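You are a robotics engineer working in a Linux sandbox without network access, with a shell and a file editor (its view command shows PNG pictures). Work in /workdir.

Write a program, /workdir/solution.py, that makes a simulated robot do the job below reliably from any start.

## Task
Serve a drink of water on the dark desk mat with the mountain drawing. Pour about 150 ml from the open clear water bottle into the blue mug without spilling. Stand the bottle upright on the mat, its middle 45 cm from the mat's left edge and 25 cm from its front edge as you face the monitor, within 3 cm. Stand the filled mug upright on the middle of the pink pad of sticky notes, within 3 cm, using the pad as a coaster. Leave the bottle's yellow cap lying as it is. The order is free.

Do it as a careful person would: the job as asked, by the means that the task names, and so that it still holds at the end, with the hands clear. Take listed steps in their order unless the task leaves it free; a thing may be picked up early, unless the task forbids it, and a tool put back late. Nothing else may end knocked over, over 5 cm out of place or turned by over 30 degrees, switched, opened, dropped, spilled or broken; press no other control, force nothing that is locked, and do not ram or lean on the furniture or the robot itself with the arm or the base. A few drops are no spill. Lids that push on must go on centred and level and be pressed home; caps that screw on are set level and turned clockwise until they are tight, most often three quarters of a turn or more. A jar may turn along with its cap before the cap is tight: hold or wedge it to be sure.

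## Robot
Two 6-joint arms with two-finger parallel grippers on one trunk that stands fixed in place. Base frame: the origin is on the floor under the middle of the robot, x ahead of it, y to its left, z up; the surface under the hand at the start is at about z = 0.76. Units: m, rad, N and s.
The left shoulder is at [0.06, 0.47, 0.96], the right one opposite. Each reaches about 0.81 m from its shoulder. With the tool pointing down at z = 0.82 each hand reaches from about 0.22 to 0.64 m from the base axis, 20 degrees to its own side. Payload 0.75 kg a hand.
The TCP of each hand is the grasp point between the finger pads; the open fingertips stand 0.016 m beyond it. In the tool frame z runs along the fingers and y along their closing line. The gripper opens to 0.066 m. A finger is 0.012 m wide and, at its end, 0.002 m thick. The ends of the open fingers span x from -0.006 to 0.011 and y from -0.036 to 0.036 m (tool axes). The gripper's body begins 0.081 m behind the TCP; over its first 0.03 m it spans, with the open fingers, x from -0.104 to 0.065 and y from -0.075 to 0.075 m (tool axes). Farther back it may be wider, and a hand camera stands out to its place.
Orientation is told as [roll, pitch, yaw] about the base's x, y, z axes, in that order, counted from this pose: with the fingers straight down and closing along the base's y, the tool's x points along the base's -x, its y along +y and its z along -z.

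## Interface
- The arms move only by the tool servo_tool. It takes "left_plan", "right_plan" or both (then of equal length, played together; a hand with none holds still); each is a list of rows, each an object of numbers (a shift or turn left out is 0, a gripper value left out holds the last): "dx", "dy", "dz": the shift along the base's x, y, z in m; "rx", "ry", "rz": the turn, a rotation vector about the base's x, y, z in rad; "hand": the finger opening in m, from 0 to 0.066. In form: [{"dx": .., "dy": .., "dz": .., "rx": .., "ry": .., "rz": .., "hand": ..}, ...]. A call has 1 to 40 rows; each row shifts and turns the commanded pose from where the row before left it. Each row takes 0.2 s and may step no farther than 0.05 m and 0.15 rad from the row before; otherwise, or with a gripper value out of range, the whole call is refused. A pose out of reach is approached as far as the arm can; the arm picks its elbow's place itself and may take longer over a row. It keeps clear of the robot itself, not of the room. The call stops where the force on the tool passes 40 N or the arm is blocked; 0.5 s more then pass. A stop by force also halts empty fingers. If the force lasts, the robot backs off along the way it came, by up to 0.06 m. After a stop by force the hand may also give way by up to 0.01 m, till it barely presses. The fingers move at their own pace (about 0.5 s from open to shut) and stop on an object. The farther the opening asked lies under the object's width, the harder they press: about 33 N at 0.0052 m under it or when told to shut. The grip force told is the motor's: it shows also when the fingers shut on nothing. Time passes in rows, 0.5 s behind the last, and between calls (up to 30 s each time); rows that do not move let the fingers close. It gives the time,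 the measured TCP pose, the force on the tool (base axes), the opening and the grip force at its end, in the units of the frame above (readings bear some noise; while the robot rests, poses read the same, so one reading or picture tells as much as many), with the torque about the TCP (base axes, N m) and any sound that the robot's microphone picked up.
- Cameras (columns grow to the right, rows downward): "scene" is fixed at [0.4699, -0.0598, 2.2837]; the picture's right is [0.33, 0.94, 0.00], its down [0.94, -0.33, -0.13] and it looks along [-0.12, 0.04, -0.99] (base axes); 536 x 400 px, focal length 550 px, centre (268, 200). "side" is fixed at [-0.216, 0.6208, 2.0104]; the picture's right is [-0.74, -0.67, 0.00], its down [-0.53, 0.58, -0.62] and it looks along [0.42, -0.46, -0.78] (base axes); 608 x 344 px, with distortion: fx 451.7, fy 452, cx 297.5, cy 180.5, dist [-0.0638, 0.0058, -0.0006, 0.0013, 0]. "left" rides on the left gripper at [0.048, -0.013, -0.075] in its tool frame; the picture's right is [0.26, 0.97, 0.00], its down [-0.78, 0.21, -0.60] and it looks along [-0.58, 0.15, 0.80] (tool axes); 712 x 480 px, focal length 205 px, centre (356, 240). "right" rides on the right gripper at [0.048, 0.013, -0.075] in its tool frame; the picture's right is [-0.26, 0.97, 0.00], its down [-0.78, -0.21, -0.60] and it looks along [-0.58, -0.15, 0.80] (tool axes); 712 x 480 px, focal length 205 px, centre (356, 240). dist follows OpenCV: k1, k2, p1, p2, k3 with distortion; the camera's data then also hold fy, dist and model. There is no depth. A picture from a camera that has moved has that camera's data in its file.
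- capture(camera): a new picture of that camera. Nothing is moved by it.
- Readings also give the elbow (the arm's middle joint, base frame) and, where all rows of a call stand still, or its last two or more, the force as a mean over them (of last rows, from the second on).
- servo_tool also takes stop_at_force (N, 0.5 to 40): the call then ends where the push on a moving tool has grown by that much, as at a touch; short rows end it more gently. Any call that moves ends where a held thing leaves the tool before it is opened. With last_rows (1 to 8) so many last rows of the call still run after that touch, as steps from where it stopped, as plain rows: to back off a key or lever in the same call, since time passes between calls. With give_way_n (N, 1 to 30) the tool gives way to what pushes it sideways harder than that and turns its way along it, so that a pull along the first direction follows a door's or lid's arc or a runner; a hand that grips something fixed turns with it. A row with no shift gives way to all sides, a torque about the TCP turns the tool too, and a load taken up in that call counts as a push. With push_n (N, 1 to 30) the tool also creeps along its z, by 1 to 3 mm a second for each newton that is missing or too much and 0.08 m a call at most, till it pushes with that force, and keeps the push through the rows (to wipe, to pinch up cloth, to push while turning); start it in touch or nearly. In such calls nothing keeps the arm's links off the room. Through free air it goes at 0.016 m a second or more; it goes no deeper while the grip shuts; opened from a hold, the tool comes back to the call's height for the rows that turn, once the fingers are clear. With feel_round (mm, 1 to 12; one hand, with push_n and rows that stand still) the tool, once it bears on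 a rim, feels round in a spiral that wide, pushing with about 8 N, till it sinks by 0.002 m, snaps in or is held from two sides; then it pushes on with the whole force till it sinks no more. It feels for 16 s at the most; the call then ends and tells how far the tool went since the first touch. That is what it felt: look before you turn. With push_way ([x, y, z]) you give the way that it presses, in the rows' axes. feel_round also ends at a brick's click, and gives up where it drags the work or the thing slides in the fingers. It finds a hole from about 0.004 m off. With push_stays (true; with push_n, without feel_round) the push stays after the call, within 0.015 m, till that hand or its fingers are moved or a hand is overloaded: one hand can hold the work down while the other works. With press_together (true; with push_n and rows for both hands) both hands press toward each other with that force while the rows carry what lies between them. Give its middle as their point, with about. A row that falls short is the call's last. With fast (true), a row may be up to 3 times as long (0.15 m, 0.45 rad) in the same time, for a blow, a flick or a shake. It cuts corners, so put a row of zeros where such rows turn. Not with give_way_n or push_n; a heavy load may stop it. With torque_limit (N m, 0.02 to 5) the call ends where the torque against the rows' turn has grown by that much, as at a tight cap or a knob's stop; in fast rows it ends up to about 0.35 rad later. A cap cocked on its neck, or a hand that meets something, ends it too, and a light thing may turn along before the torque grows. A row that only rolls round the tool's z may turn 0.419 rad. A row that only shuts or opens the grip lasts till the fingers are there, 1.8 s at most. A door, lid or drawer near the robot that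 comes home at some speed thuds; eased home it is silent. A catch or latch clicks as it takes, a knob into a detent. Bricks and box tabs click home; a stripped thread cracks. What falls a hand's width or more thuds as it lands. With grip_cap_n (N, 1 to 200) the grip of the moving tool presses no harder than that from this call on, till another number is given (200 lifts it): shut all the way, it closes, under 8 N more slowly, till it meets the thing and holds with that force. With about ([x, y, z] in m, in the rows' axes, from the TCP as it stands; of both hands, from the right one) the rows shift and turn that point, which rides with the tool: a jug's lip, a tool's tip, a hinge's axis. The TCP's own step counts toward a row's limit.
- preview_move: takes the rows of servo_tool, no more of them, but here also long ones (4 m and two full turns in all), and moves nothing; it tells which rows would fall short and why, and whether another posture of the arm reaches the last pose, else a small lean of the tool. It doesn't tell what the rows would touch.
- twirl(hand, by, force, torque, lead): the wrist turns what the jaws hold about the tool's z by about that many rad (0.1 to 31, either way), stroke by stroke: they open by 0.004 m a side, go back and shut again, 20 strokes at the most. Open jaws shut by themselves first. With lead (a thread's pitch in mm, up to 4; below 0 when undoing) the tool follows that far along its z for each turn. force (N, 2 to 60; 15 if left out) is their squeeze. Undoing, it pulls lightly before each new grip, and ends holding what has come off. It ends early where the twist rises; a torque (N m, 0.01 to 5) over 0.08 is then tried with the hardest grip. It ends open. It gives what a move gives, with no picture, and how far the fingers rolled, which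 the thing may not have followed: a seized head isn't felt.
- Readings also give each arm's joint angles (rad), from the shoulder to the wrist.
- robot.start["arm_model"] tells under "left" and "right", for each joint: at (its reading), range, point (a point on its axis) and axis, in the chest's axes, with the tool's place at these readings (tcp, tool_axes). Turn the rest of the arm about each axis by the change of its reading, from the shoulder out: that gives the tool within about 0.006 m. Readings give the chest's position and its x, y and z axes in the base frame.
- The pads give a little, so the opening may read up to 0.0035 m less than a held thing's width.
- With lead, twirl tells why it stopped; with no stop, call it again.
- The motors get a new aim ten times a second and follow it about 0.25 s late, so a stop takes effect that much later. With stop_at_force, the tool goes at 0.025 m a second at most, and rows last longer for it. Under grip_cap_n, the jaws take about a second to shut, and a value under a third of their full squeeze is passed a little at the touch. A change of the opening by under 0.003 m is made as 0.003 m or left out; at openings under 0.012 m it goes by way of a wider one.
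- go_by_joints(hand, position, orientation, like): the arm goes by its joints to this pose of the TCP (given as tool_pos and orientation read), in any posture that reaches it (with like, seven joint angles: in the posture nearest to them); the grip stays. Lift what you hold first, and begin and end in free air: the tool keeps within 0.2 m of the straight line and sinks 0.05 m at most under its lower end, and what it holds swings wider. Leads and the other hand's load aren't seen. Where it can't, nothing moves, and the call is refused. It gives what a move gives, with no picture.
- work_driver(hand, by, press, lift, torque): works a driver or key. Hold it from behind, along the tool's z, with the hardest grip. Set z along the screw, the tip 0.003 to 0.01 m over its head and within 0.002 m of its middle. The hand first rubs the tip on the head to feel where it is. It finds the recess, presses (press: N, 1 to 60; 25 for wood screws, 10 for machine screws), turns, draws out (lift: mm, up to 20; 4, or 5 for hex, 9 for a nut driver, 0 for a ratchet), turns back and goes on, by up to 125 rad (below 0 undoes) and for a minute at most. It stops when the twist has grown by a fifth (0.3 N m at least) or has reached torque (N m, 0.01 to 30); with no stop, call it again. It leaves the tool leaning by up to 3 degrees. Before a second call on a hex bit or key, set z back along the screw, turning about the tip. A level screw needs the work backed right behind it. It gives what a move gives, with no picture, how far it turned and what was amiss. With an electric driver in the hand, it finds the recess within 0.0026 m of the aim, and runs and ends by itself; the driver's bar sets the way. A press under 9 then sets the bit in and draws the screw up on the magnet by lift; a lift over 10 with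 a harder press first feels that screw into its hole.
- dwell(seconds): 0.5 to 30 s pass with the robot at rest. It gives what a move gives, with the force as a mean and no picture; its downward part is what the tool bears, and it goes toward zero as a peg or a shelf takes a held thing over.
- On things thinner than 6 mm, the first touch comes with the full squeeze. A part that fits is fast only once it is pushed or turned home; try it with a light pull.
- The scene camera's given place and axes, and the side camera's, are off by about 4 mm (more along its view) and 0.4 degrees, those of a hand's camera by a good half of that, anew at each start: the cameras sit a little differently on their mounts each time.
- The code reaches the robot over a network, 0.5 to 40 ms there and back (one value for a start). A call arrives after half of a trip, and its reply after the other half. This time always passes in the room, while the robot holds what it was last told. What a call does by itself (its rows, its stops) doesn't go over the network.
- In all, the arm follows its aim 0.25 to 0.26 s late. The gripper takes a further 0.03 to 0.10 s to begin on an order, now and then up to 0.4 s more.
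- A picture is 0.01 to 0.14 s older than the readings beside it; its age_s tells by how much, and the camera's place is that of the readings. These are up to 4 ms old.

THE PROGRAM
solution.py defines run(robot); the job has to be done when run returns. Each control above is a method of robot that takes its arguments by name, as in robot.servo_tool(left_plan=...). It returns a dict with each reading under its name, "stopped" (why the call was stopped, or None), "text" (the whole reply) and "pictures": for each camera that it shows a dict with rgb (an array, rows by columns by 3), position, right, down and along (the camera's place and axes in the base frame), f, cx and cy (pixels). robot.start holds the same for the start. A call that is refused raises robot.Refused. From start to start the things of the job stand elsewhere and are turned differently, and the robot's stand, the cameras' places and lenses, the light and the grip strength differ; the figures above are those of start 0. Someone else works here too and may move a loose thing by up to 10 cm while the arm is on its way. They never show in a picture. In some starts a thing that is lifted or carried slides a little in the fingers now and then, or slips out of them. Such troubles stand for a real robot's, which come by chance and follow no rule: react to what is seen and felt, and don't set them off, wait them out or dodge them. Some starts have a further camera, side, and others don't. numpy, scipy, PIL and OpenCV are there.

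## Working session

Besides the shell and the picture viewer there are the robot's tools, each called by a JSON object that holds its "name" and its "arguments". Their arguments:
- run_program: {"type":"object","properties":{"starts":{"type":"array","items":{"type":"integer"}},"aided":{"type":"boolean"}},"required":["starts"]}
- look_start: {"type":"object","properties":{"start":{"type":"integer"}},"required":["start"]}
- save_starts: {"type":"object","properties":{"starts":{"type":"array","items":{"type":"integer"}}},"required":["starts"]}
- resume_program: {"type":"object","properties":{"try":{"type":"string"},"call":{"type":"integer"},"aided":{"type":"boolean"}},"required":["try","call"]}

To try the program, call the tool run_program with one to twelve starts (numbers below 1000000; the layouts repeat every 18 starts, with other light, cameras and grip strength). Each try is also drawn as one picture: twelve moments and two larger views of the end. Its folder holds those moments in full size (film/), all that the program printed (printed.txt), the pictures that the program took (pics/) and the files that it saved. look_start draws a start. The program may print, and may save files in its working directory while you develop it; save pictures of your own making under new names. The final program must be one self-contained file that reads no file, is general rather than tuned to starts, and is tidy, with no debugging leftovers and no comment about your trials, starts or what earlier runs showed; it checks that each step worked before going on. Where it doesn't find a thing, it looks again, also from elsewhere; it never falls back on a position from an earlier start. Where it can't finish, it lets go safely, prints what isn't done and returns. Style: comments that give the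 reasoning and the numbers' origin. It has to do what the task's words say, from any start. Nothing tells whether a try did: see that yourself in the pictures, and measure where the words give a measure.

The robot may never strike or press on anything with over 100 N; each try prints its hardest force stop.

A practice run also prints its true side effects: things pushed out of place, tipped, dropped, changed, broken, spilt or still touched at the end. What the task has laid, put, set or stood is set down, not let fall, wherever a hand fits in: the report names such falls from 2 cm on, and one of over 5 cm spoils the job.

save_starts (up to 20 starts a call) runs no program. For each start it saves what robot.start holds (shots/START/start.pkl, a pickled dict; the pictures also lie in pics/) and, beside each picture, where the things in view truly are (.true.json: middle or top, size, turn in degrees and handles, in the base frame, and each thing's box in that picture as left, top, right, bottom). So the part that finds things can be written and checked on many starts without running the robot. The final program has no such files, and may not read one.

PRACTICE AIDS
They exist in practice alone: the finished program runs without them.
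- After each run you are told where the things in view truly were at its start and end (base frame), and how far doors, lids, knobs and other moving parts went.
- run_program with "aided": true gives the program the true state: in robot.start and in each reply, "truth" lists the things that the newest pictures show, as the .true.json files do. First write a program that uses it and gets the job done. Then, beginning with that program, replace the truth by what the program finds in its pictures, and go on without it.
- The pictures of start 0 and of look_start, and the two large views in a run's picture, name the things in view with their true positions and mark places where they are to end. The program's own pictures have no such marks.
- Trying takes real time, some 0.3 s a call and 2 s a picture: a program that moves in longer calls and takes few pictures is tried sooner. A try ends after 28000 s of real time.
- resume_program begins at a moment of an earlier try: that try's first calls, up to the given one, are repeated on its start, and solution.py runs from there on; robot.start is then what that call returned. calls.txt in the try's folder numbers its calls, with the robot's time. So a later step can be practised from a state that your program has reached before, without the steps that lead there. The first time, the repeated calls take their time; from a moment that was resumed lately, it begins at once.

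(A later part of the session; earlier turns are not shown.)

```bash
cd /workdir && cat src/p2_plan.py
```

```text
# ---------------------------------------------------------------------------------------------
# The arms' geometry, as robot.start["arm_model"] tells it. A stance is a pose written as
# (x, y, z, azimuth, pitch, roll): the fingers point along the azimuth, down by the pitch, and
# the hand is rolled to the left about that level line. All functions take stacks of them.
# ---------------------------------------------------------------------------------------------
SHOULDER = {"left": np.array([0.06, 0.47, 0.96]), "right": np.array([0.06, -0.47, 0.96])}
UPPER_ARM, FOREARM, WRIST_TO_TCP = np.hypot(0.3, 0.06), 0.3, 0.1997
TOOL_DOWN = np.diag([-1.0, 1.0, -1.0])                       # tool axes at orientation zero
TOOL_AHEAD = np.array([[0, 0, 1.0], [0, 1, 0], [-1, 0, 0]])  # and with the fingers along x
WIDE_OPEN = 0.066

# The wrist bends down for grips from above and up for grips from the side. Straight, it would
# have to spin round, so the two postures are changed between only at the resting place.
BENT_DOWN, BENT_UP = 1, -1


def about(axis, angle):
    """Rotation matrices about the base's x (0), y (1) or z (2)."""
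    angle = np.asarray(angle, float)
    matrix, i, j = np.zeros(angle.shape + (3, 3)), (axis + 1) % 3, (axis + 2) % 3
    matrix[..., axis, axis] = 1
    matrix[..., i, i] = matrix[..., j, j] = np.cos(angle)
    matrix[..., j, i], matrix[..., i, j] = np.sin(angle), -np.sin(angle)
    return matrix


def stance_of(pos, azimuth, pitch, roll=0.0):
    return np.stack(np.broadcast_arrays(*np.moveaxis(np.asarray(pos), -1, 0), azimuth, pitch, roll), -1)


def pose_of(stance):
    azimuth, pitch, roll = np.moveaxis(stance[..., 3:], -1, 0)
    return stance[..., :3], about(2, azimuth) @ about(0, -roll) @ about(1, pitch) @ TOOL_AHEAD


def shifted(stance, shift):
    shift = np.asarray(shift)
    return stance + np.concatenate([shift, np.zeros_like(shift)], -1)


def joints_of(hand, wrist, pos, axes):
    """Waist, rise of the upper arm, bend of the elbow, and the wrist's roll, bend and roll."""
    reach = pos - WRIST_TO_TCP * axes[..., 2] - SHOULDER[hand]
    length = np.linalg.norm(reach, axis=-1)
    corner = lambda near, far: np.arccos(np.clip(
        (near ** 2 + length ** 2 - far ** 2) / (2 * near * length), -1, 1))
    rise = np.arcsin(reach[..., 2] / length) + corner(UPPER_ARM, FOREARM)
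    bend = corner(UPPER_ARM, FOREARM) + corner(FOREARM, UPPER_ARM)
    rest = about(1, rise - bend) @ about(2, -bearing(reach)) @ axes @ TOOL_AHEAD.T
    return np.stack([bearing(reach), rise, bend,
                     np.arctan2(wrist * rest[..., 1, 0], -wrist * rest[..., 2, 0]),
                     wrist * np.arccos(np.clip(rest[..., 0, 0], -1, 1)),
                     np.arctan2(wrist * rest[..., 0, 1], wrist * rest[..., 0, 2])], -1)


def elbow_of(hand, joints):
    return SHOULDER[hand] + UPPER_ARM * (about(2, joints[..., 0]) @ about(1, -joints[..., 1]))[..., 0]


def pose_from_joints(hand, joints):
    waist, rise, bend, first_roll, wrist_bend, last_roll = np.moveaxis(joints, -1, 0)
    forearm = about(2, waist) @ about(1, bend - rise)
    axes = forearm @ about(0, first_roll) @ about(1, wrist_bend) @ about(0, last_roll) @ TOOL_AHEAD
    return elbow_of(hand, joints) + FOREARM * forearm[..., 0] + WRIST_TO_TCP * axes[..., 2], axes


def joint_margin(joints):
    """Radians left to the nearest end of a joint's range. A nearly straight elbow or wrist
    counts as an end, since small moves of the tool swing these joints widely there."""
    low = np.array([-3.05, 0.16, 0.45, -3.05, -1.83, -3.05])
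    high = np.array([3.05, 3.18, 2.90, 3.05, 2.20, 3.05])
    return np.minimum(np.minimum(joints - low, high - joints).min(-1), np.abs(joints[..., 4]) - 0.15)


def hand_balls(opening):
    """Balls (x, y, z, radius) in the tool frame that cover the fingers, the rail they run on,
    the cameras on both sides and the wrist."""
    finger = np.array([(0.003, 0.002, 0.010, 0.008), (0.002, 0.008, -0.010, 0.014),
                       (0.0, 0.013, -0.035, 0.021), (0.0, 0.008, -0.058, 0.027)])
    rail = [(x, y, -0.083, 0.017) for x in (-0.025, 0.025) for y in (0.02, 0.06)]
    half = np.vstack([finger + [0, opening / 2, 0, 0], rail, (-0.085, 0.007, -0.106, 0.023)])
    middle = [(0.046, 0, -0.085, 0.022), (-0.08, 0, -0.12, 0.028), (0, 0, -0.125, 0.045),
              (0, 0, -0.165, 0.038), (0, 0, -WRIST_TO_TCP, 0.038)]
    return np.vstack([half, half * [1, -1, 1, 1], middle])


def placed_balls(balls, pos, axes):
    centres = pos[..., None, :] + balls[:, :3] @ np.swapaxes(axes, -1, -2)
    return np.concatenate([centres, np.broadcast_to(balls[:, 3:], centres.shape[:-1] + (1,))], -1)


def arm_balls(hand, joints, opening):
    """The hand's balls and the forearm's, in the base frame."""
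    balls = placed_balls(hand_balls(opening), *pose_from_joints(hand, joints))
    elbow = np.concatenate([elbow_of(hand, joints), np.full(joints.shape[:-1] + (1,), 0.045)], -1)
    share = np.array([0.15, 0.3, 0.5, 0.75])[:, None]
    return np.concatenate([balls, balls[..., -1:, :] * (1 - share) + elbow[..., None, :] * share], -2)


def gap_between(balls, others):
    """The least gap between each stack of balls and one list of others."""
    a, b = balls[..., :3], others[:, :3]
    squares = np.sum(a * a, -1)[..., None] + np.sum(b * b, -1) - 2 * a @ b.T
    return (np.sqrt(np.abs(squares)) - balls[..., 3:] - others[:, 3]).min((-1, -2))


# ---------------------------------------------------------------------------------------------
# Grips, and the room that the desk leaves for them
# ---------------------------------------------------------------------------------------------
MUG_OPENING = 0.030  # leaves 13 mm on both sides of the mug's wall
CARRY_HEIGHT = 0.025  # clears the cap and the pad, and a thing that slips has not far to fall
PLACED = 0.02  # of the task's 3 cm; the rest is for the error of measuring it
NEEDED, AMPLE = 0.012, 0.035  # least room for a move that the camera has checked; plenty of room


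@dataclass
class Grip:
    """How a thing sits in a hand: its foot, its axis and its balls, in the tool frame."""
    name: str
    foot: np.ndarray
    axis: np.ndarray
    balls: np.ndarray

    @classmethod
    def seen(cls, name, thing, pose):
        foot, axis = pose[1].T @ (thing[0] - pose[0]), pose[1].T @ thing[1]
        profile = {"bottle": [(0.02, 0.033), (0.055, 0.033), (0.09, 0.033), (0.125, 0.033),
                              (0.15, 0.030), (0.175, 0.021), (0.2, 0.016)],
                   "mug": [(0.025, 0.043), (0.07, 0.043)]}[name]
        return cls(name, foot, axis, np.array([(*(foot + h * axis), r) for h, r in profile]))

    @classmethod
    def planned(cls, name, foot, pitch):
        """For a hand at the origin and azimuth zero, with the thing upright on this foot."""
        return cls.seen(name, (np.array(foot), UP), pose_of(stance_of(np.zeros(3), 0.0, pitch)))

    def thing(self, pose):
        return pose[0] + pose[1] @ self.foot, pose[1] @ self.axis

    def stance(self, foot, azimuth, tilt=0.0):
        """The stance that has the thing's foot here, upright or tilted to the left."""
        x, y, z = TOOL_AHEAD @ self.axis
        angles = stance_of(np.zeros(3), azimuth, np.arctan2(-x, z), tilt - np.arcsin(y))
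        return shifted(angles, foot - pose_of(angles)[1] @ self.foot)


# The bottle is held at its label, above its weight, with its axis just inside the pads; the
# 15 degrees keep the wrist off the robot's platform. The mug's wall is pinched 17 mm under the
# rim, with the mug to either side; leaning the hand gives more reach where that is needed.
BOTTLE_GRIP = Grip.planned("bottle", (-0.005, 0, -0.09), deg(15))
MUG_GRIPS = [Grip.planned("mug", (0, side * (MUG_R + MUG_BORE) / 2, -0.078), deg(pitch))
             for pitch in (90, 76, 62) for side in (1, -1)]


@dataclass
class Desk:
    """Where everything stands: foot points in the map, and the bearing of the mug's handle."""
    middle: np.ndarray
    goal: np.ndarray
    pad: np.ndarray = None
    cap: np.ndarray = None
    bottle: np.ndarray = None
    mug: np.ndarray = None
    handle: float = 0.0

    def footing(self, place):
        """The point on the mat or on the pad where a mug at this place stands."""
        on_pad = self.pad is not None and level_distance(place, self.pad) < PAD_HALF
        return np.r_[place[:2], MAT_Z + PAD_H * on_pad]

    def handle_post(self, mug, handle):
        return mug + (HANDLE_OUT - 0.018) * heading(handle)

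    def gap(self, balls, skip=()):
        """The least gap between each stack of balls and the things not named in skip."""
        posts = [("mug", self.mug, MUG_R, MUG_H), ("pad", self.pad, 1.3 * PAD_HALF, PAD_H),
                 ("handle", self.handle_post(self.mug, self.handle), 0.018, 0.088),
                 ("bottle", self.bottle, BOTTLE_R, 0.165), ("bottle", self.bottle, 0.018, BOTTLE_H),
                 ("cap", self.cap, CAP_R, CAP_H), ("mat", self.middle, 9.0, 0.0)]
        # The furniture is fixed to the mat's place: the shelf with all that is on it, the
        # monitor, and the charger on the mat's far right. Last comes the robot's own platform.
        x, y, _ = self.middle
        boxes = [((x + 0.165, -9, 0), (9, 9, 1.01)), ((x + 0.25, -9, 0), (9, 9, 9)),
                 ((x + 0.105, y - 0.415, 0), (9, y - 0.205, 0.815)), ((-9, -0.62, 0), (0.18, 0.62, 0.833))]
        centres = balls[..., :3]
        beyond = [np.stack([level_distance(centres, foot) - radius, centres[..., 2] - foot[2] - height], -1)
                  for name, foot, radius, height in posts if name not in skip and foot is not None]
        beyond += [np.maximum(np.array(low) - centres, centres - high) for low, high in boxes]
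        distances = [np.linalg.norm(np.maximum(part, 0), axis=-1) + np.minimum(part.max(-1), 0)
                     for part in beyond]
        return (np.min(distances, 0) - balls[..., 3]).min(-1)

    def room(self, hand, wrist, stances, opening, grip=None, skip=(), others=None):
        """The least gap of the arm and what it holds at each stance. A tenth of the joints'
        margin counts as a gap too, so that NEEDED also covers the readings' error of 6 degrees."""
        pos, axes = pose_of(stances)
        joints = joints_of(hand, wrist, pos, axes)
        balls = arm_balls(hand, joints, opening)
        if grip is not None:
            skip += ("mug", "handle") if grip.name == "mug" else ("bottle",)
        gaps = [joint_margin(joints) / 10, self.gap(balls, skip)]
        if grip is not None:
            load = placed_balls(grip.balls, pos, axes)
            gaps.append(self.gap(load, skip + ("mat", "pad")))
            balls = np.concatenate([balls, load], -2)
        if others is not None:
            gaps.append(gap_between(balls, others))
        return np.min(gaps, 0)

    def free_spots(self, skip):
        """Places on the bare mat with 3 cm to spare around a mug, clear of the bottle's goal."""
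        spots = grid(self.middle - [0.02, 0, 0], (0.12, 0.36), MAT_Z, 0.04).reshape(-1, 3)
        balls = np.c_[spots, np.full(len(spots), MUG_R)][:, None]
        return spots[(self.gap(balls, skip + ("mat",)) > 0.03) & (level_distance(spots, self.goal) > 0.11)]


# ---------------------------------------------------------------------------------------------
# Plans. Each tries a fan of azimuths and takes the one with the most room, up to AMPLE; small
# costs, counted in m of room, then decide among equals. None means that there is no way.
# ---------------------------------------------------------------------------------------------
def best_of(room, cost):
    """The index and merit of the best choice, or None if none has the room that is needed."""
    merit = np.where(room >= NEEDED, np.minimum(room, AMPLE) - cost, -np.inf)
    index = np.unravel_index(merit.argmax(), merit.shape)
    return (index, merit[index]) if np.isfinite(merit[index]) else None


def fan(hand, place, widest, step):
    """Azimuths around the line from the shoulder to this place, and how far off it they are."""
    off = deg(np.arange(-widest, widest + 1, step))
    return bearing(place - SHOULDER[hand]) + off, np.abs(off)


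def bottle_approach(grip, foot, azimuth, back):
    """The stance this far short of the grip. Beyond 7 cm it rises, for a better view of the mat."""
    back = np.asarray(back)[..., None]
    return shifted(grip.stance(foot, azimuth), np.maximum(back - 0.07, 0) * 0.7 * UP - back * heading(azimuth))


def plan_bottle_azimuth(desk, foot, grip=BOTTLE_GRIP):
    """From where the right hand can reach in to, and back out from, the bottle standing here."""
    azimuths, off = fan("right", foot, 70, 5)
    stances = bottle_approach(grip, foot, azimuths[:, None], [0, 0.035, 0.07, 0.105, 0.14])
    room = desk.room("right", BENT_UP, stances, WIDE_OPEN, skip=("bottle",)).min(1)
    body = placed_balls(grip.balls, *pose_of(grip.stance(foot + CARRY_HEIGHT * UP, 0.0)))
    best = best_of(np.minimum(room, desk.gap(body, ("bottle", "mat", "pad", "cap"))), 0.005 * off)
    return best and azimuths[best[0]]


# The way of the bottle's lip as it tilts: degrees, distance short of the mug's axis, height over
# the mug's foot. It is the lowest way that keeps the hand and the bottle 15 mm off the mug and
# 25 mm off the mat, and from 55 degrees on, before a full bottle runs, it is over the opening.
LIP_WAY = np.array([(0, 0.135, 0.240), (20, 0.095, 0.235), (40, 0.048, 0.205), (55, 0.018, 0.170),
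                    (62, 0.013, 0.150), (68, 0.012, 0.135), (76, 0.012, 0.126), (84, 0.012, 0.121),
                    (92, 0.011, 0.117), (110, 0.010, 0.117)])
FIRST_TILT, LAST_TILT = deg(58), deg(102)


def pouring_stance(grip, mug, azimuth, tilt):
    short, height = (np.interp(tilt, deg(LIP_WAY[:, 0]), LIP_WAY[:, k])[..., None] for k in (1, 2))
    left, sin, cos = heading(azimuth + np.pi / 2), np.sin(tilt)[..., None], np.cos(tilt)[..., None]
    lip = mug + height * UP - short * left
    foot = lip - BOTTLE_H * (cos * UP + sin * left) - MOUTH_R * (cos * left - sin * UP)
    return grip.stance(foot, azimuth, tilt)


def watching_stance(mug, side, distance):
    """The left hand with its camera on this side of the mug, 50 degrees above the rim: it sees
    the far wall down to the floor, and the bottle's mouth between the fingers."""
    camera = mug + MUG_H * UP + distance * (np.cos(deg(50)) * heading(side) + np.sin(deg(50)) * UP)
    angles = stance_of(np.zeros(3), side - np.pi, deg(60))
    return shifted(angles, camera - pose_of(angles)[1] @ [0.048, -0.013, -0.075])


def plan_pour(desk):
    """The right hand's azimuth, the left hand's stance, and their merit."""
    if plan_bottle_azimuth(desk, desk.bottle) is None or plan_bottle_azimuth(desk, desk.goal) is None:
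        return None
    azimuths, off = fan("right", desk.mug, 70, 5)
    stances = pouring_stance(BOTTLE_GRIP, desk.mug, azimuths[:, None], np.linspace(0, LAST_TILT, 12))
    room = desk.room("right", BENT_UP, stances, 0.06, BOTTLE_GRIP, skip=("mug", "cap")).min(1)
    while (pour := best_of(room, 0.005 * off)) is not None:
        way = pose_of(stances[pour[0]])
        swept = np.concatenate([arm_balls("right", joints_of("right", BENT_UP, *way), 0.06),
                                placed_balls(BOTTLE_GRIP.balls, *way)], 1).reshape(-1, 4)
        aside, distance = deg(np.arange(-60, 26, 5)), np.array([0.18, 0.20, 0.22])[:, None]
        watches = watching_stance(desk.mug, azimuths[pour[0]] + np.pi / 2 + aside, distance[..., None])
        watch = best_of(desk.room("left", BENT_DOWN, watches, WIDE_OPEN, others=swept),
                        0.004 * np.abs(aside + deg(25)) + 0.3 * (distance - 0.18))
        if watch is not None:
            return azimuths[pour[0]], watches[watch[0]], min(pour[1], watch[1])
        room[pour[0]] = 0
    return None


def mug_room(desk, hand, grip, foot):
    """Azimuths at which this hand could hold the mug standing here, and the room at each."""
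    azimuths, off = fan(hand, foot, 150, 15)
    stances = grip.stance(foot + np.array([0, 0.09])[:, None] * UP, azimuths[:, None])
    room = desk.room(hand, BENT_DOWN, stances, MUG_OPENING, skip=("mug", "handle")).min(1)
    body = placed_balls(grip.balls, *pose_of(grip.stance(foot + CARRY_HEIGHT * UP, 0.0)))
    return azimuths, off, np.minimum(room, desk.gap(body, ("mug", "handle", "mat", "pad", "cap")))


def handle_room(desk, foot, handles):
    balls = np.concatenate([desk.handle_post(foot + 0.055 * UP, handles),
                            np.full(handles.shape + (1,), 0.02)], -1)
    return desk.gap(balls[..., None, :], ("mug", "handle"))


@dataclass
class Carry:
    hand: str
    grip: Grip
    taking: float   # the azimuths at which the mug is taken
    setting: float  # and set down
    target: np.ndarray
    handle: float   # as it will point at the target
    merit: float


def plan_carry(desk, target):
    """The best hand, grip and azimuth for taking the mug to the target."""
    plans = []
    for hand in SHOULDER:
        for grip in MUG_GRIPS:
            taking, taking_off, taking_room = mug_room(desk, hand, grip, desk.mug)
            setting, setting_off, setting_room = mug_room(desk, hand, grip, target)
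            # The outer finger must pass the handle by.
            stances = grip.stance(desk.mug, taking)
            taking_room[np.abs(wrap(bearing(stances[:, :3] - desk.mug) - desk.handle)) < deg(55)] = 0
            twist = setting - taking[:, None]
            room = np.minimum(np.minimum(taking_room[:, None], setting_room),
                              handle_room(desk, target, desk.handle + twist))
            lean = np.pi / 2 - stances[0, 4]
            best = best_of(room, 0.004 * np.abs(twist) + 0.002 * (taking_off[:, None] + setting_off) + 0.03 * lean)
            if best is not None:
                (i, j), merit = best
                plans.append(Carry(hand, grip, taking[i], setting[j], target, desk.handle + twist[i, j], merit))
    return max(plans, key=lambda plan: plan.merit, default=None)


def pad_target(desk, handle):
    """On the pad, 5 mm to the side away from the handle, so that the mug as a whole is centred."""
    return desk.pad + PAD_H * UP - 0.005 * heading(handle)


def plan_mug_to_pad(desk):
    """The carry to the pad or, where neither hand reaches both places, to a spot between."""
    direct = plan_carry(desk, desk.footing(desk.pad))
    if direct is not None:
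        return direct
    best, best_merit = None, -np.inf
    for spot in relay_spots(desk):
        first = plan_carry(desk, spot)
        second = first and plan_carry(replace(desk, mug=spot, handle=first.handle), desk.footing(desk.pad))
        if second and min(first.merit, second.merit) > best_merit:
            best, best_merit = first, min(first.merit, second.merit)
    return best


def relay_spots(desk):
    """Free spots, from the one nearest to where both hands work well outward."""
    spots = desk.free_spots(("mug", "handle"))
    return spots[np.argsort(level_distance(spots, (0.33, 0.03, 0)))][:16]


def plan_before_pour(desk):
    """The carry that should come before the pour, or None to pour where the mug stands. Filling
    it on the pad is best, as no water is carried then. Next comes filling it where it is, and
    last at a spot between, which takes two carries."""
    def merit_at(mug, handle):
        then = replace(desk, mug=mug, handle=handle)
        pour = plan_pour(then)
        if pour is None:
            return -np.inf
        if level_distance(mug, desk.pad) < PLACED:
            return pour[2]
        onward = plan_carry(replace(then, bottle=desk.goal), desk.footing(desk.pad))
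        return min(pour[2], onward.merit if onward else -0.05) - 0.006

    best, best_merit = None, merit_at(desk.mug, desk.handle)
    for target, cost in [(desk.footing(desk.pad), 0.0)] + [(spot, 0.008) for spot in relay_spots(desk)]:
        if cost and best_merit > 0.008:
            break
        carry = plan_carry(desk, target) if level_distance(target, desk.mug) > PLACED else None
        merit = min(carry.merit, merit_at(target, carry.handle)) - cost if carry else -np.inf
        if merit > best_merit:
            best, best_merit = carry, merit
    return best


def plan_route(room_at, start, end, spread):
    """Stances along a short way from start to end that keeps AMPLE room where it can, bent at
    two places by about spread; None if it is tighter than NEEDED and than its own ends."""
    share = np.linspace(0, 3, 31)
    blend = np.maximum(1 - np.abs(share[:, None] - np.arange(4)), 0)
    straight = start + (end - start) * np.linspace(0, 1, 4)[:, None]
    ways = lambda bends: blend @ (straight + np.pad(bends.reshape(-1, 2, 6), ((0, 0), (1, 1), (0, 0))))

    def score(bends):
        stances = ways(bends)
        steps = np.linalg.norm(np.diff(stances, axis=1) * [1, 1, 1, 0.1, 0.1, 0.1], axis=-1)
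        lack = np.maximum(AMPLE - room_at(stances), 0) / AMPLE
        return -steps.sum(1) - np.sum(steps * (lack[:, 1:] ** 2 + lack[:, :-1] ** 2), 1) * 5 - 2 * lack.max(1) ** 2

    way = ways(np.zeros(12))[0]
    for scale in (1, 2):
        room = room_at(way)
        if room.min() >= min(AMPLE if scale == 1 else NEEDED, room[0], room[-1]) - 0.002:
            return way
        way = ways(climb(score, np.zeros(12), np.tile(spread, 2) * scale + 1e-6, 7, 100)[0])[0]
    room = room_at(way)
    return way if room.min() >= min(NEEDED, room[0], room[-1]) - 0.002 else None
```

```bash
cd /workdir && sed -n 1,330p src/p3_job.py
```

```text
# ---------------------------------------------------------------------------------------------
# An arm
# ---------------------------------------------------------------------------------------------
class Setback(Exception):
    """Something is not as planned. The job goes on from a fresh look at the desk."""


# Paces, in m for each row of 0.2 s. A turn counts as the way of a point at LEVER from its axis.
BRISK, STEADY, GENTLE = 0.03, 0.014, 0.008
LEVER = 0.25

# Friction lets each joint trail its command by about this angle, in the way that it last moved.
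SLACK = np.array([0.002, 0.016, 0.007, 0.005, 0.005, 0.005])

# What the opening reads on the 64 mm bottle, which gives, and on the mug's 5 mm wall.
HELD_WIDTH = {"bottle": (0.048, 0.064), "mug": (0.002, 0.009)}

# Resting places: beside the mat, out of the overhead camera's way and higher than the bottle.
REST = {("left", BENT_DOWN): stance_of((0.24, 0.55, 1.06), deg(-30), deg(90)),
        ("right", BENT_DOWN): stance_of((0.24, -0.55, 1.06), deg(10), deg(90)),
        ("right", BENT_UP): stance_of((0.37, -0.61, 1.06), deg(-24), deg(2))}


class Arm:
    """One arm with its camera. Its true pose is that of the joints as read plus offsets, which
    each look at the mat renews; they change less from pose to pose than the tool's error does."""

    def __init__(self, robot, hand):
        self.robot, self.hand = robot, hand
        self.offsets, self.slack, self.lead = np.zeros(6), SLACK, np.zeros(6)
        self.grip = None
        self.note(robot.start)
        self.camera = self.in_tool_frame(robot.start["pictures"][hand])
        self.first_joints = self.joints

    def note(self, reply):
        self.reply = reply
        self.width = reply[self.hand + "_gripper_width"]
        self.wrist = BENT_DOWN if reply[self.hand + "_joint angles"][5] > 0 else BENT_UP
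        axes = Rotation.from_euler("xyz", reply[self.hand + "_orientation"]).as_matrix() @ TOOL_DOWN
        self.joints = joints_of(self.hand, self.wrist, np.array(reply[self.hand + "_tool_pos"]), axes)
        if self.grip is not None:
            low, high = HELD_WIDTH[self.grip.name]
            if not low < self.width < high:
                name, self.grip = self.grip.name, None
                raise Setback(f"the {name} is not in the {self.hand} hand")
        if reply["stopped"]:
            raise Setback(f"the {self.hand} arm was stopped: {reply['stopped']}")

    @property
    def pose(self):
        return pose_from_joints(self.hand, self.joints + self.offsets)

    @property
    def stance(self):
        pos, axes = self.pose
        azimuth, roll, pitch = Rotation.from_matrix(axes @ TOOL_AHEAD.T).as_euler("ZXY")
        return stance_of(pos, azimuth, pitch, -roll)

    @property
    def load(self):
        """The foot and axis of what the hand holds."""
        return self.grip.thing(self.pose)

    def picture(self):
        return self.robot.capture(camera=self.hand)["pictures"][self.hand]

    def in_tool_frame(self, picture):
        view, (pos, axes) = View(picture), pose_from_joints(self.hand, self.joints)
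        return view.placed(axes.T @ (view.pos - pos), axes.T @ view.axes)

    def find_camera(self):
        """Correct the camera's place on the hand, from two pictures of the open fingers."""
        error = mount_error([self.camera, self.in_tool_frame(self.picture())])
        self.camera = self.camera.moved(error, np.eye(3))

    def mounted(self, view, joints):
        pos, axes = pose_from_joints(self.hand, joints + self.offsets)
        return view.placed(pos + axes @ self.camera.pos, axes @ self.camera.axes)

    def view(self):
        return self.mounted(View(self.picture()), self.joints)

    def correct(self, pose, joints):
        """Note that the hand truly had this pose when its joints read so."""
        self.offsets = wrap(joints_of(self.hand, self.wrist, *pose) - joints)

    def locate(self, mat, view, joints):
        """The view, located on the mat if enough of that shows. The readings are up to 8 degrees
        off; once corrected, they drift by less than 3."""
        view = self.mounted(view, joints)
        for span in (3, 8) if self.offsets.any() else (8,):
            located = mat.locate(view, span)
            if located is not None:
                axes = located.axes @ self.camera.axes.T
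                self.correct((located.pos - axes @ self.camera.pos, axes), joints)
                return located
        return view

    def look(self, mat):
        return self.locate(mat, View(self.picture()), self.joints)

    def send(self, rows):
        for first in range(0, len(rows), 40):
            self.note(self.robot.servo_tool(**{self.hand + "_plan": rows[first:first + 40]}))

    def set_opening(self, opening):
        if abs(self.width - opening) > 0.003:
            self.send([{"hand": opening}])

    def follow(self, pos, axes):
        """Play a row for each pose. The command leads each joint by its slack; the lead builds
        up over the first few millimetres, so that a tiny correction does not overshoot."""
        way = joints_of(self.hand, self.wrist, pos, axes) - self.offsets
        way = np.unwrap(np.vstack([self.joints, way]), axis=0)
        leads = [self.lead]
        for step in np.diff(way, axis=0):
            leads.append(np.clip(leads[-1] + 3 * step, -self.slack, self.slack))
        pos, axes = pose_from_joints(self.hand, way + leads)
        rows = []
        for shift, rotation in zip(np.diff(pos, axis=0), map(turn_between, axes, axes[1:])):
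            parts = 1 + int(max(np.linalg.norm(shift) / 0.048, np.linalg.norm(rotation) / 0.145))
            values = (np.r_[shift, rotation] / parts).tolist()
            rows += [dict(zip(("dx", "dy", "dz", "rx", "ry", "rz"), values))] * parts
        self.lead = leads[-1]
        self.send(rows)
        return way[-1] - way[0], wrap(self.joints - way[0]), leads[-1] - leads[0]

    def learn_slack(self, asked, moved, added):
        """After a short move in free air: a joint that has moved is at the end of its slack,
        and where it turned back, it misses its aim by twice the error of that slack."""
        went = (np.abs(moved) > 0.001) & (moved * asked > 0)
        turned_back = went & (np.abs(added) > self.slack)
        self.slack = np.clip(self.slack + turned_back * 0.4 * (asked - moved) * np.sign(asked), 0.4 * SLACK, 1.6 * SLACK)
        self.lead = np.where(went, np.sign(asked) * self.slack, np.clip(self.lead, -0.7 * self.slack, 0.7 * self.slack))

    def move(self, stances, pace):
        """From where the hand is, through these stances, at an even pace."""
        pos, axes = (np.concatenate([now[None], then])
                     for now, then in zip(self.pose, pose_of(np.atleast_2d(stances))))
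        turns = Rotation.from_matrix(axes)
        steps = np.maximum(np.linalg.norm(np.diff(pos, axis=0), axis=1),
                           LEVER * (turns[1:] * turns[:-1].inv()).magnitude())
        along = np.r_[0, np.cumsum(steps + 1e-9)]
        at = np.linspace(0, along[-1], 2 + int(along[-1] / pace))[1:]
        outcome = self.follow(np.stack([np.interp(at, along, part) for part in pos.T], -1),
                              Slerp(along, turns)(at).as_matrix())
        if along[-1] < 0.02:  # over a longer way the arm's sag changes too
            self.learn_slack(*outcome)

    def settle(self, stance, pace):
        """Move there and make up what the soft joints leave over: to 3 mm and a degree."""
        pos, axes = pose_of(stance)
        for _ in range(4):
            self.move(stance, pace)
            off = np.linalg.norm(self.pose[0] - pos)
            if off < 0.003 and np.linalg.norm(turn_between(axes, self.pose[1])) < deg(1):
                return
        if off > 0.012:
            raise Setback(f"the {self.hand} hand does not get to its place")

    def change_posture(self, wrist):
        """Bend the wrist the other way; only for an empty hand at its resting place."""
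        pos, axes = pose_of(REST[self.hand, wrist])
        like = list(self.reply[self.hand + "_joint angles"][:4]) + [0.0, float(wrist), 0.0]
        orientation = Rotation.from_matrix(axes @ TOOL_DOWN.T).as_euler("xyz")
        self.note(self.robot.go_by_joints(hand=self.hand, position=pos.tolist(),
                                          orientation=orientation.tolist(), like=like))
        if self.wrist != wrist:
            raise Setback(f"the {self.hand} wrist has not changed its posture")

    def take(self, name, thing):
        """Shut the fingers on a thing that stands there; the opening tells if they have it."""
        self.send([{"hand": 0.0}])
        self.grip = Grip.seen(name, thing, self.pose)
        self.note(self.reply)

    def lower_and_release(self, floor):
        """Lower the load until it stands at about this height. Friction hides the touch from
        the force reading, so it is told by the hand staying behind its command."""
        stalls = 0
        for _ in range(14):
            pos, axes = self.pose
            self.follow((pos - 0.004 * UP)[None], axes[None])
            stalls = stalls + 1 if pos[2] - self.pose[0][2] < 0.0015 else 0
            if stalls >= (2 if self.load[0][2] < floor + 0.005 else 4):
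                break
        name, self.grip = self.grip.name, None
        self.set_opening(MUG_OPENING if name == "mug" else WIDE_OPEN)


# ---------------------------------------------------------------------------------------------
# The job
# ---------------------------------------------------------------------------------------------
MOVED = 0.015    # a thing that shows this far from its place has been moved; fits are good to 5 mm
ENOUGH_ML = 138  # below this the drink is topped up
ROUNDS = 14      # the longest plan takes four; the rest are for setbacks


class Job:
    def __init__(self, robot):
        self.robot = robot
        self.arms = {hand: Arm(robot, hand) for hand in SHOULDER}
        self.left, self.right = self.arms["left"], self.arms["right"]
        self.desk = self.mat = None
        self.height_error = 0.0
        self.poured, self.mug_carried = 0.0, False
        self.dry_tilt = FIRST_TILT  # a tilt at which the bottle is known not to run yet

    # Seeing ----------------------------------------------------------------------------------
    def overhead(self):
        view = View(self.robot.capture(camera="scene")["pictures"]["scene"])
        return view.moved(self.height_error * UP, np.eye(3))

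    def map_desk(self):
        """Clear the overhead camera's view, find the mat and locate both hands on it."""
        for arm in self.arms.values():
            arm.move(REST[arm.hand, BENT_DOWN], BRISK)
            arm.set_opening(WIDE_OPEN)
        view = self.overhead()
        found = find_mat(view) or find_mat(View(self.robot.start["pictures"]["scene"]))
        if found is None:
            raise Setback("the desk mat is not to be seen")
        middle, yaw, self.height_error = found
        self.mat = MatMap(view.moved(self.height_error * UP, np.eye(3)), middle)
        # The robot faces the monitor, so the mat's front edge is at -x and its left at +y.
        goal = (middle + (BOTTLE_FROM_FRONT - MAT_HALF[0]) * heading(yaw)
                + (MAT_HALF[1] - BOTTLE_FROM_LEFT) * heading(yaw + np.pi / 2))
        self.desk = Desk(middle, goal)
        for arm in self.arms.values():
            arm.find_camera()
            arm.locate(self.mat, arm.camera, arm.first_joints)
            if not arm.offsets.any():
                arm.look(self.mat)

    def spot(self, view, name):
        """Where a thing stands, if it shows clearly anywhere on the mat. Each limit is about
        two thirds of the least that the thing scores in full view."""
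        desk, half = self.desk, MAT_HALF + 0.03
        if name != "mug":
            finder, limit = {"pad": (find_pad, 0.4), "cap": (find_cap, 0.6), "bottle": (find_bottle, 0.11)}[name]
            foot, quality = finder(view, desk.middle, half)
            return foot if quality > limit else None
        foot, quality = find_mug(view, desk.middle, half, 0.0)
        if quality < 0.35:
            return None
        foot, quality = fit_rim(view, foot)
        if desk.footing(foot)[2] > MAT_Z:
            foot, quality = fit_rim(view, find_mug(view, foot, 0.03, PAD_H)[0])
        return foot if quality > 0.3 else None

    def views_from_elsewhere(self):
        """The overhead view, then as many more as are asked for, from the hands above the mat."""
        yield self.overhead()
        yield self.overhead()
        for arm, side in ((self.left, 1), (self.right, -1)):
            self.take_posture(arm, BENT_DOWN)
            for out in (0.25, 0.05):
                y = np.clip(self.desk.middle[1] + side * out, *sorted([-0.05 * side, 0.4 * side]))
                arm.move(stance_of((0.3, y, 1.08), deg(-20 * side), deg(90)), BRISK)
                yield arm.look(self.mat)
            arm.move(REST[arm.hand, BENT_DOWN], BRISK)

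    def survey(self):
        """Find everything anew, with both hands at rest."""
        desk, missing = self.desk, ["pad", "mug", "bottle"]
        for count, view in enumerate(self.views_from_elsewhere()):
            if count == 0:
                desk.cap = self.spot(view, "cap")
            for name in list(missing):
                if (foot := self.spot(view, name)) is not None:
                    setattr(desk, name, foot)
                    missing.remove(name)
                    if name == "mug":
                        desk.handle = find_handle(view, foot)
            # The mug hides a pad that it stands on.
            if "pad" in missing and "mug" not in missing and desk.footing(desk.mug)[2] > MAT_Z:
                missing.remove("pad")
            if not missing:
                break
        for arm in self.arms.values():
            self.park(arm)
        if missing:
            raise Setback(f"no upright {' or '.join(missing)} is to be seen")

    def keep_track(self):
        """Note what has been moved since; a thing that an arm hides is taken to have stayed."""
        view = self.overhead()
        held = [arm.grip.name for arm in self.arms.values() if arm.grip is not None]
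        for name in ("pad", "cap", "mug", "bottle"):
            foot, known = None if name in held else self.spot(view, name), getattr(self.desk, name)
            if foot is not None and (known is None or level_distance(foot, known) > MOVED):
                print(f"The {name} now stands at {foot[:2].round(3)}.")
                setattr(self.desk, name, foot)
                if name == "mug":
                    self.desk.handle = find_handle(view, foot)

    def confirm_mug(self, view, expected):
        """Measure the mug in a hand's view; it has to stand where the plan has it."""
        foot, _ = find_mug(view, expected, 0.03, expected[2] - MAT_Z)
        foot, quality = fit_rim(view, foot)
        if quality < 0.3 or level_distance(foot, expected) > MOVED:
            raise Setback("the mug is not where it was")
        self.desk.mug = foot

    def sight_bottle(self, spread):
        """The bottle's foot in the right hand's view, within about spread of its known place."""
        view, known = self.right.view(), self.desk.bottle
        (foot, _), quality = max((fit_label(view, (known, UP), share * spread, 0.0)
                                  for share in (0.5, 1.0)), key=lambda fit: fit[1])
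        if quality < 0.25 or np.linalg.norm(foot - known) > MOVED + spread:
            raise Setback("the bottle is not where it was")
        return foot

    def check_load(self, arm):
        """See how the load sits in the fingers now: it sags there, and it may have slid."""
        name = arm.grip.name
        if name == "mug":
            thing, quality = fit_held_mug(arm.look(self.mat), arm.load)
            if quality > 0.12:
                arm.grip = Grip.seen(name, thing, arm.pose)
            return
        view, (foot, axis) = arm.view(), arm.load
        thing, quality = max((fit_label(view, (foot - slid * axis, axis), 0.004, 0.06)
                              for slid in (0.0, 0.012)), key=lambda fit: fit[1])
        # The label is short and close, so its tilt is good to 5 degrees only.
        label_shift = thing[0] - foot + 0.09 * (thing[1] - axis)
        if quality > 0.25 and thing[1] @ axis < np.cos(deg(7)):
```

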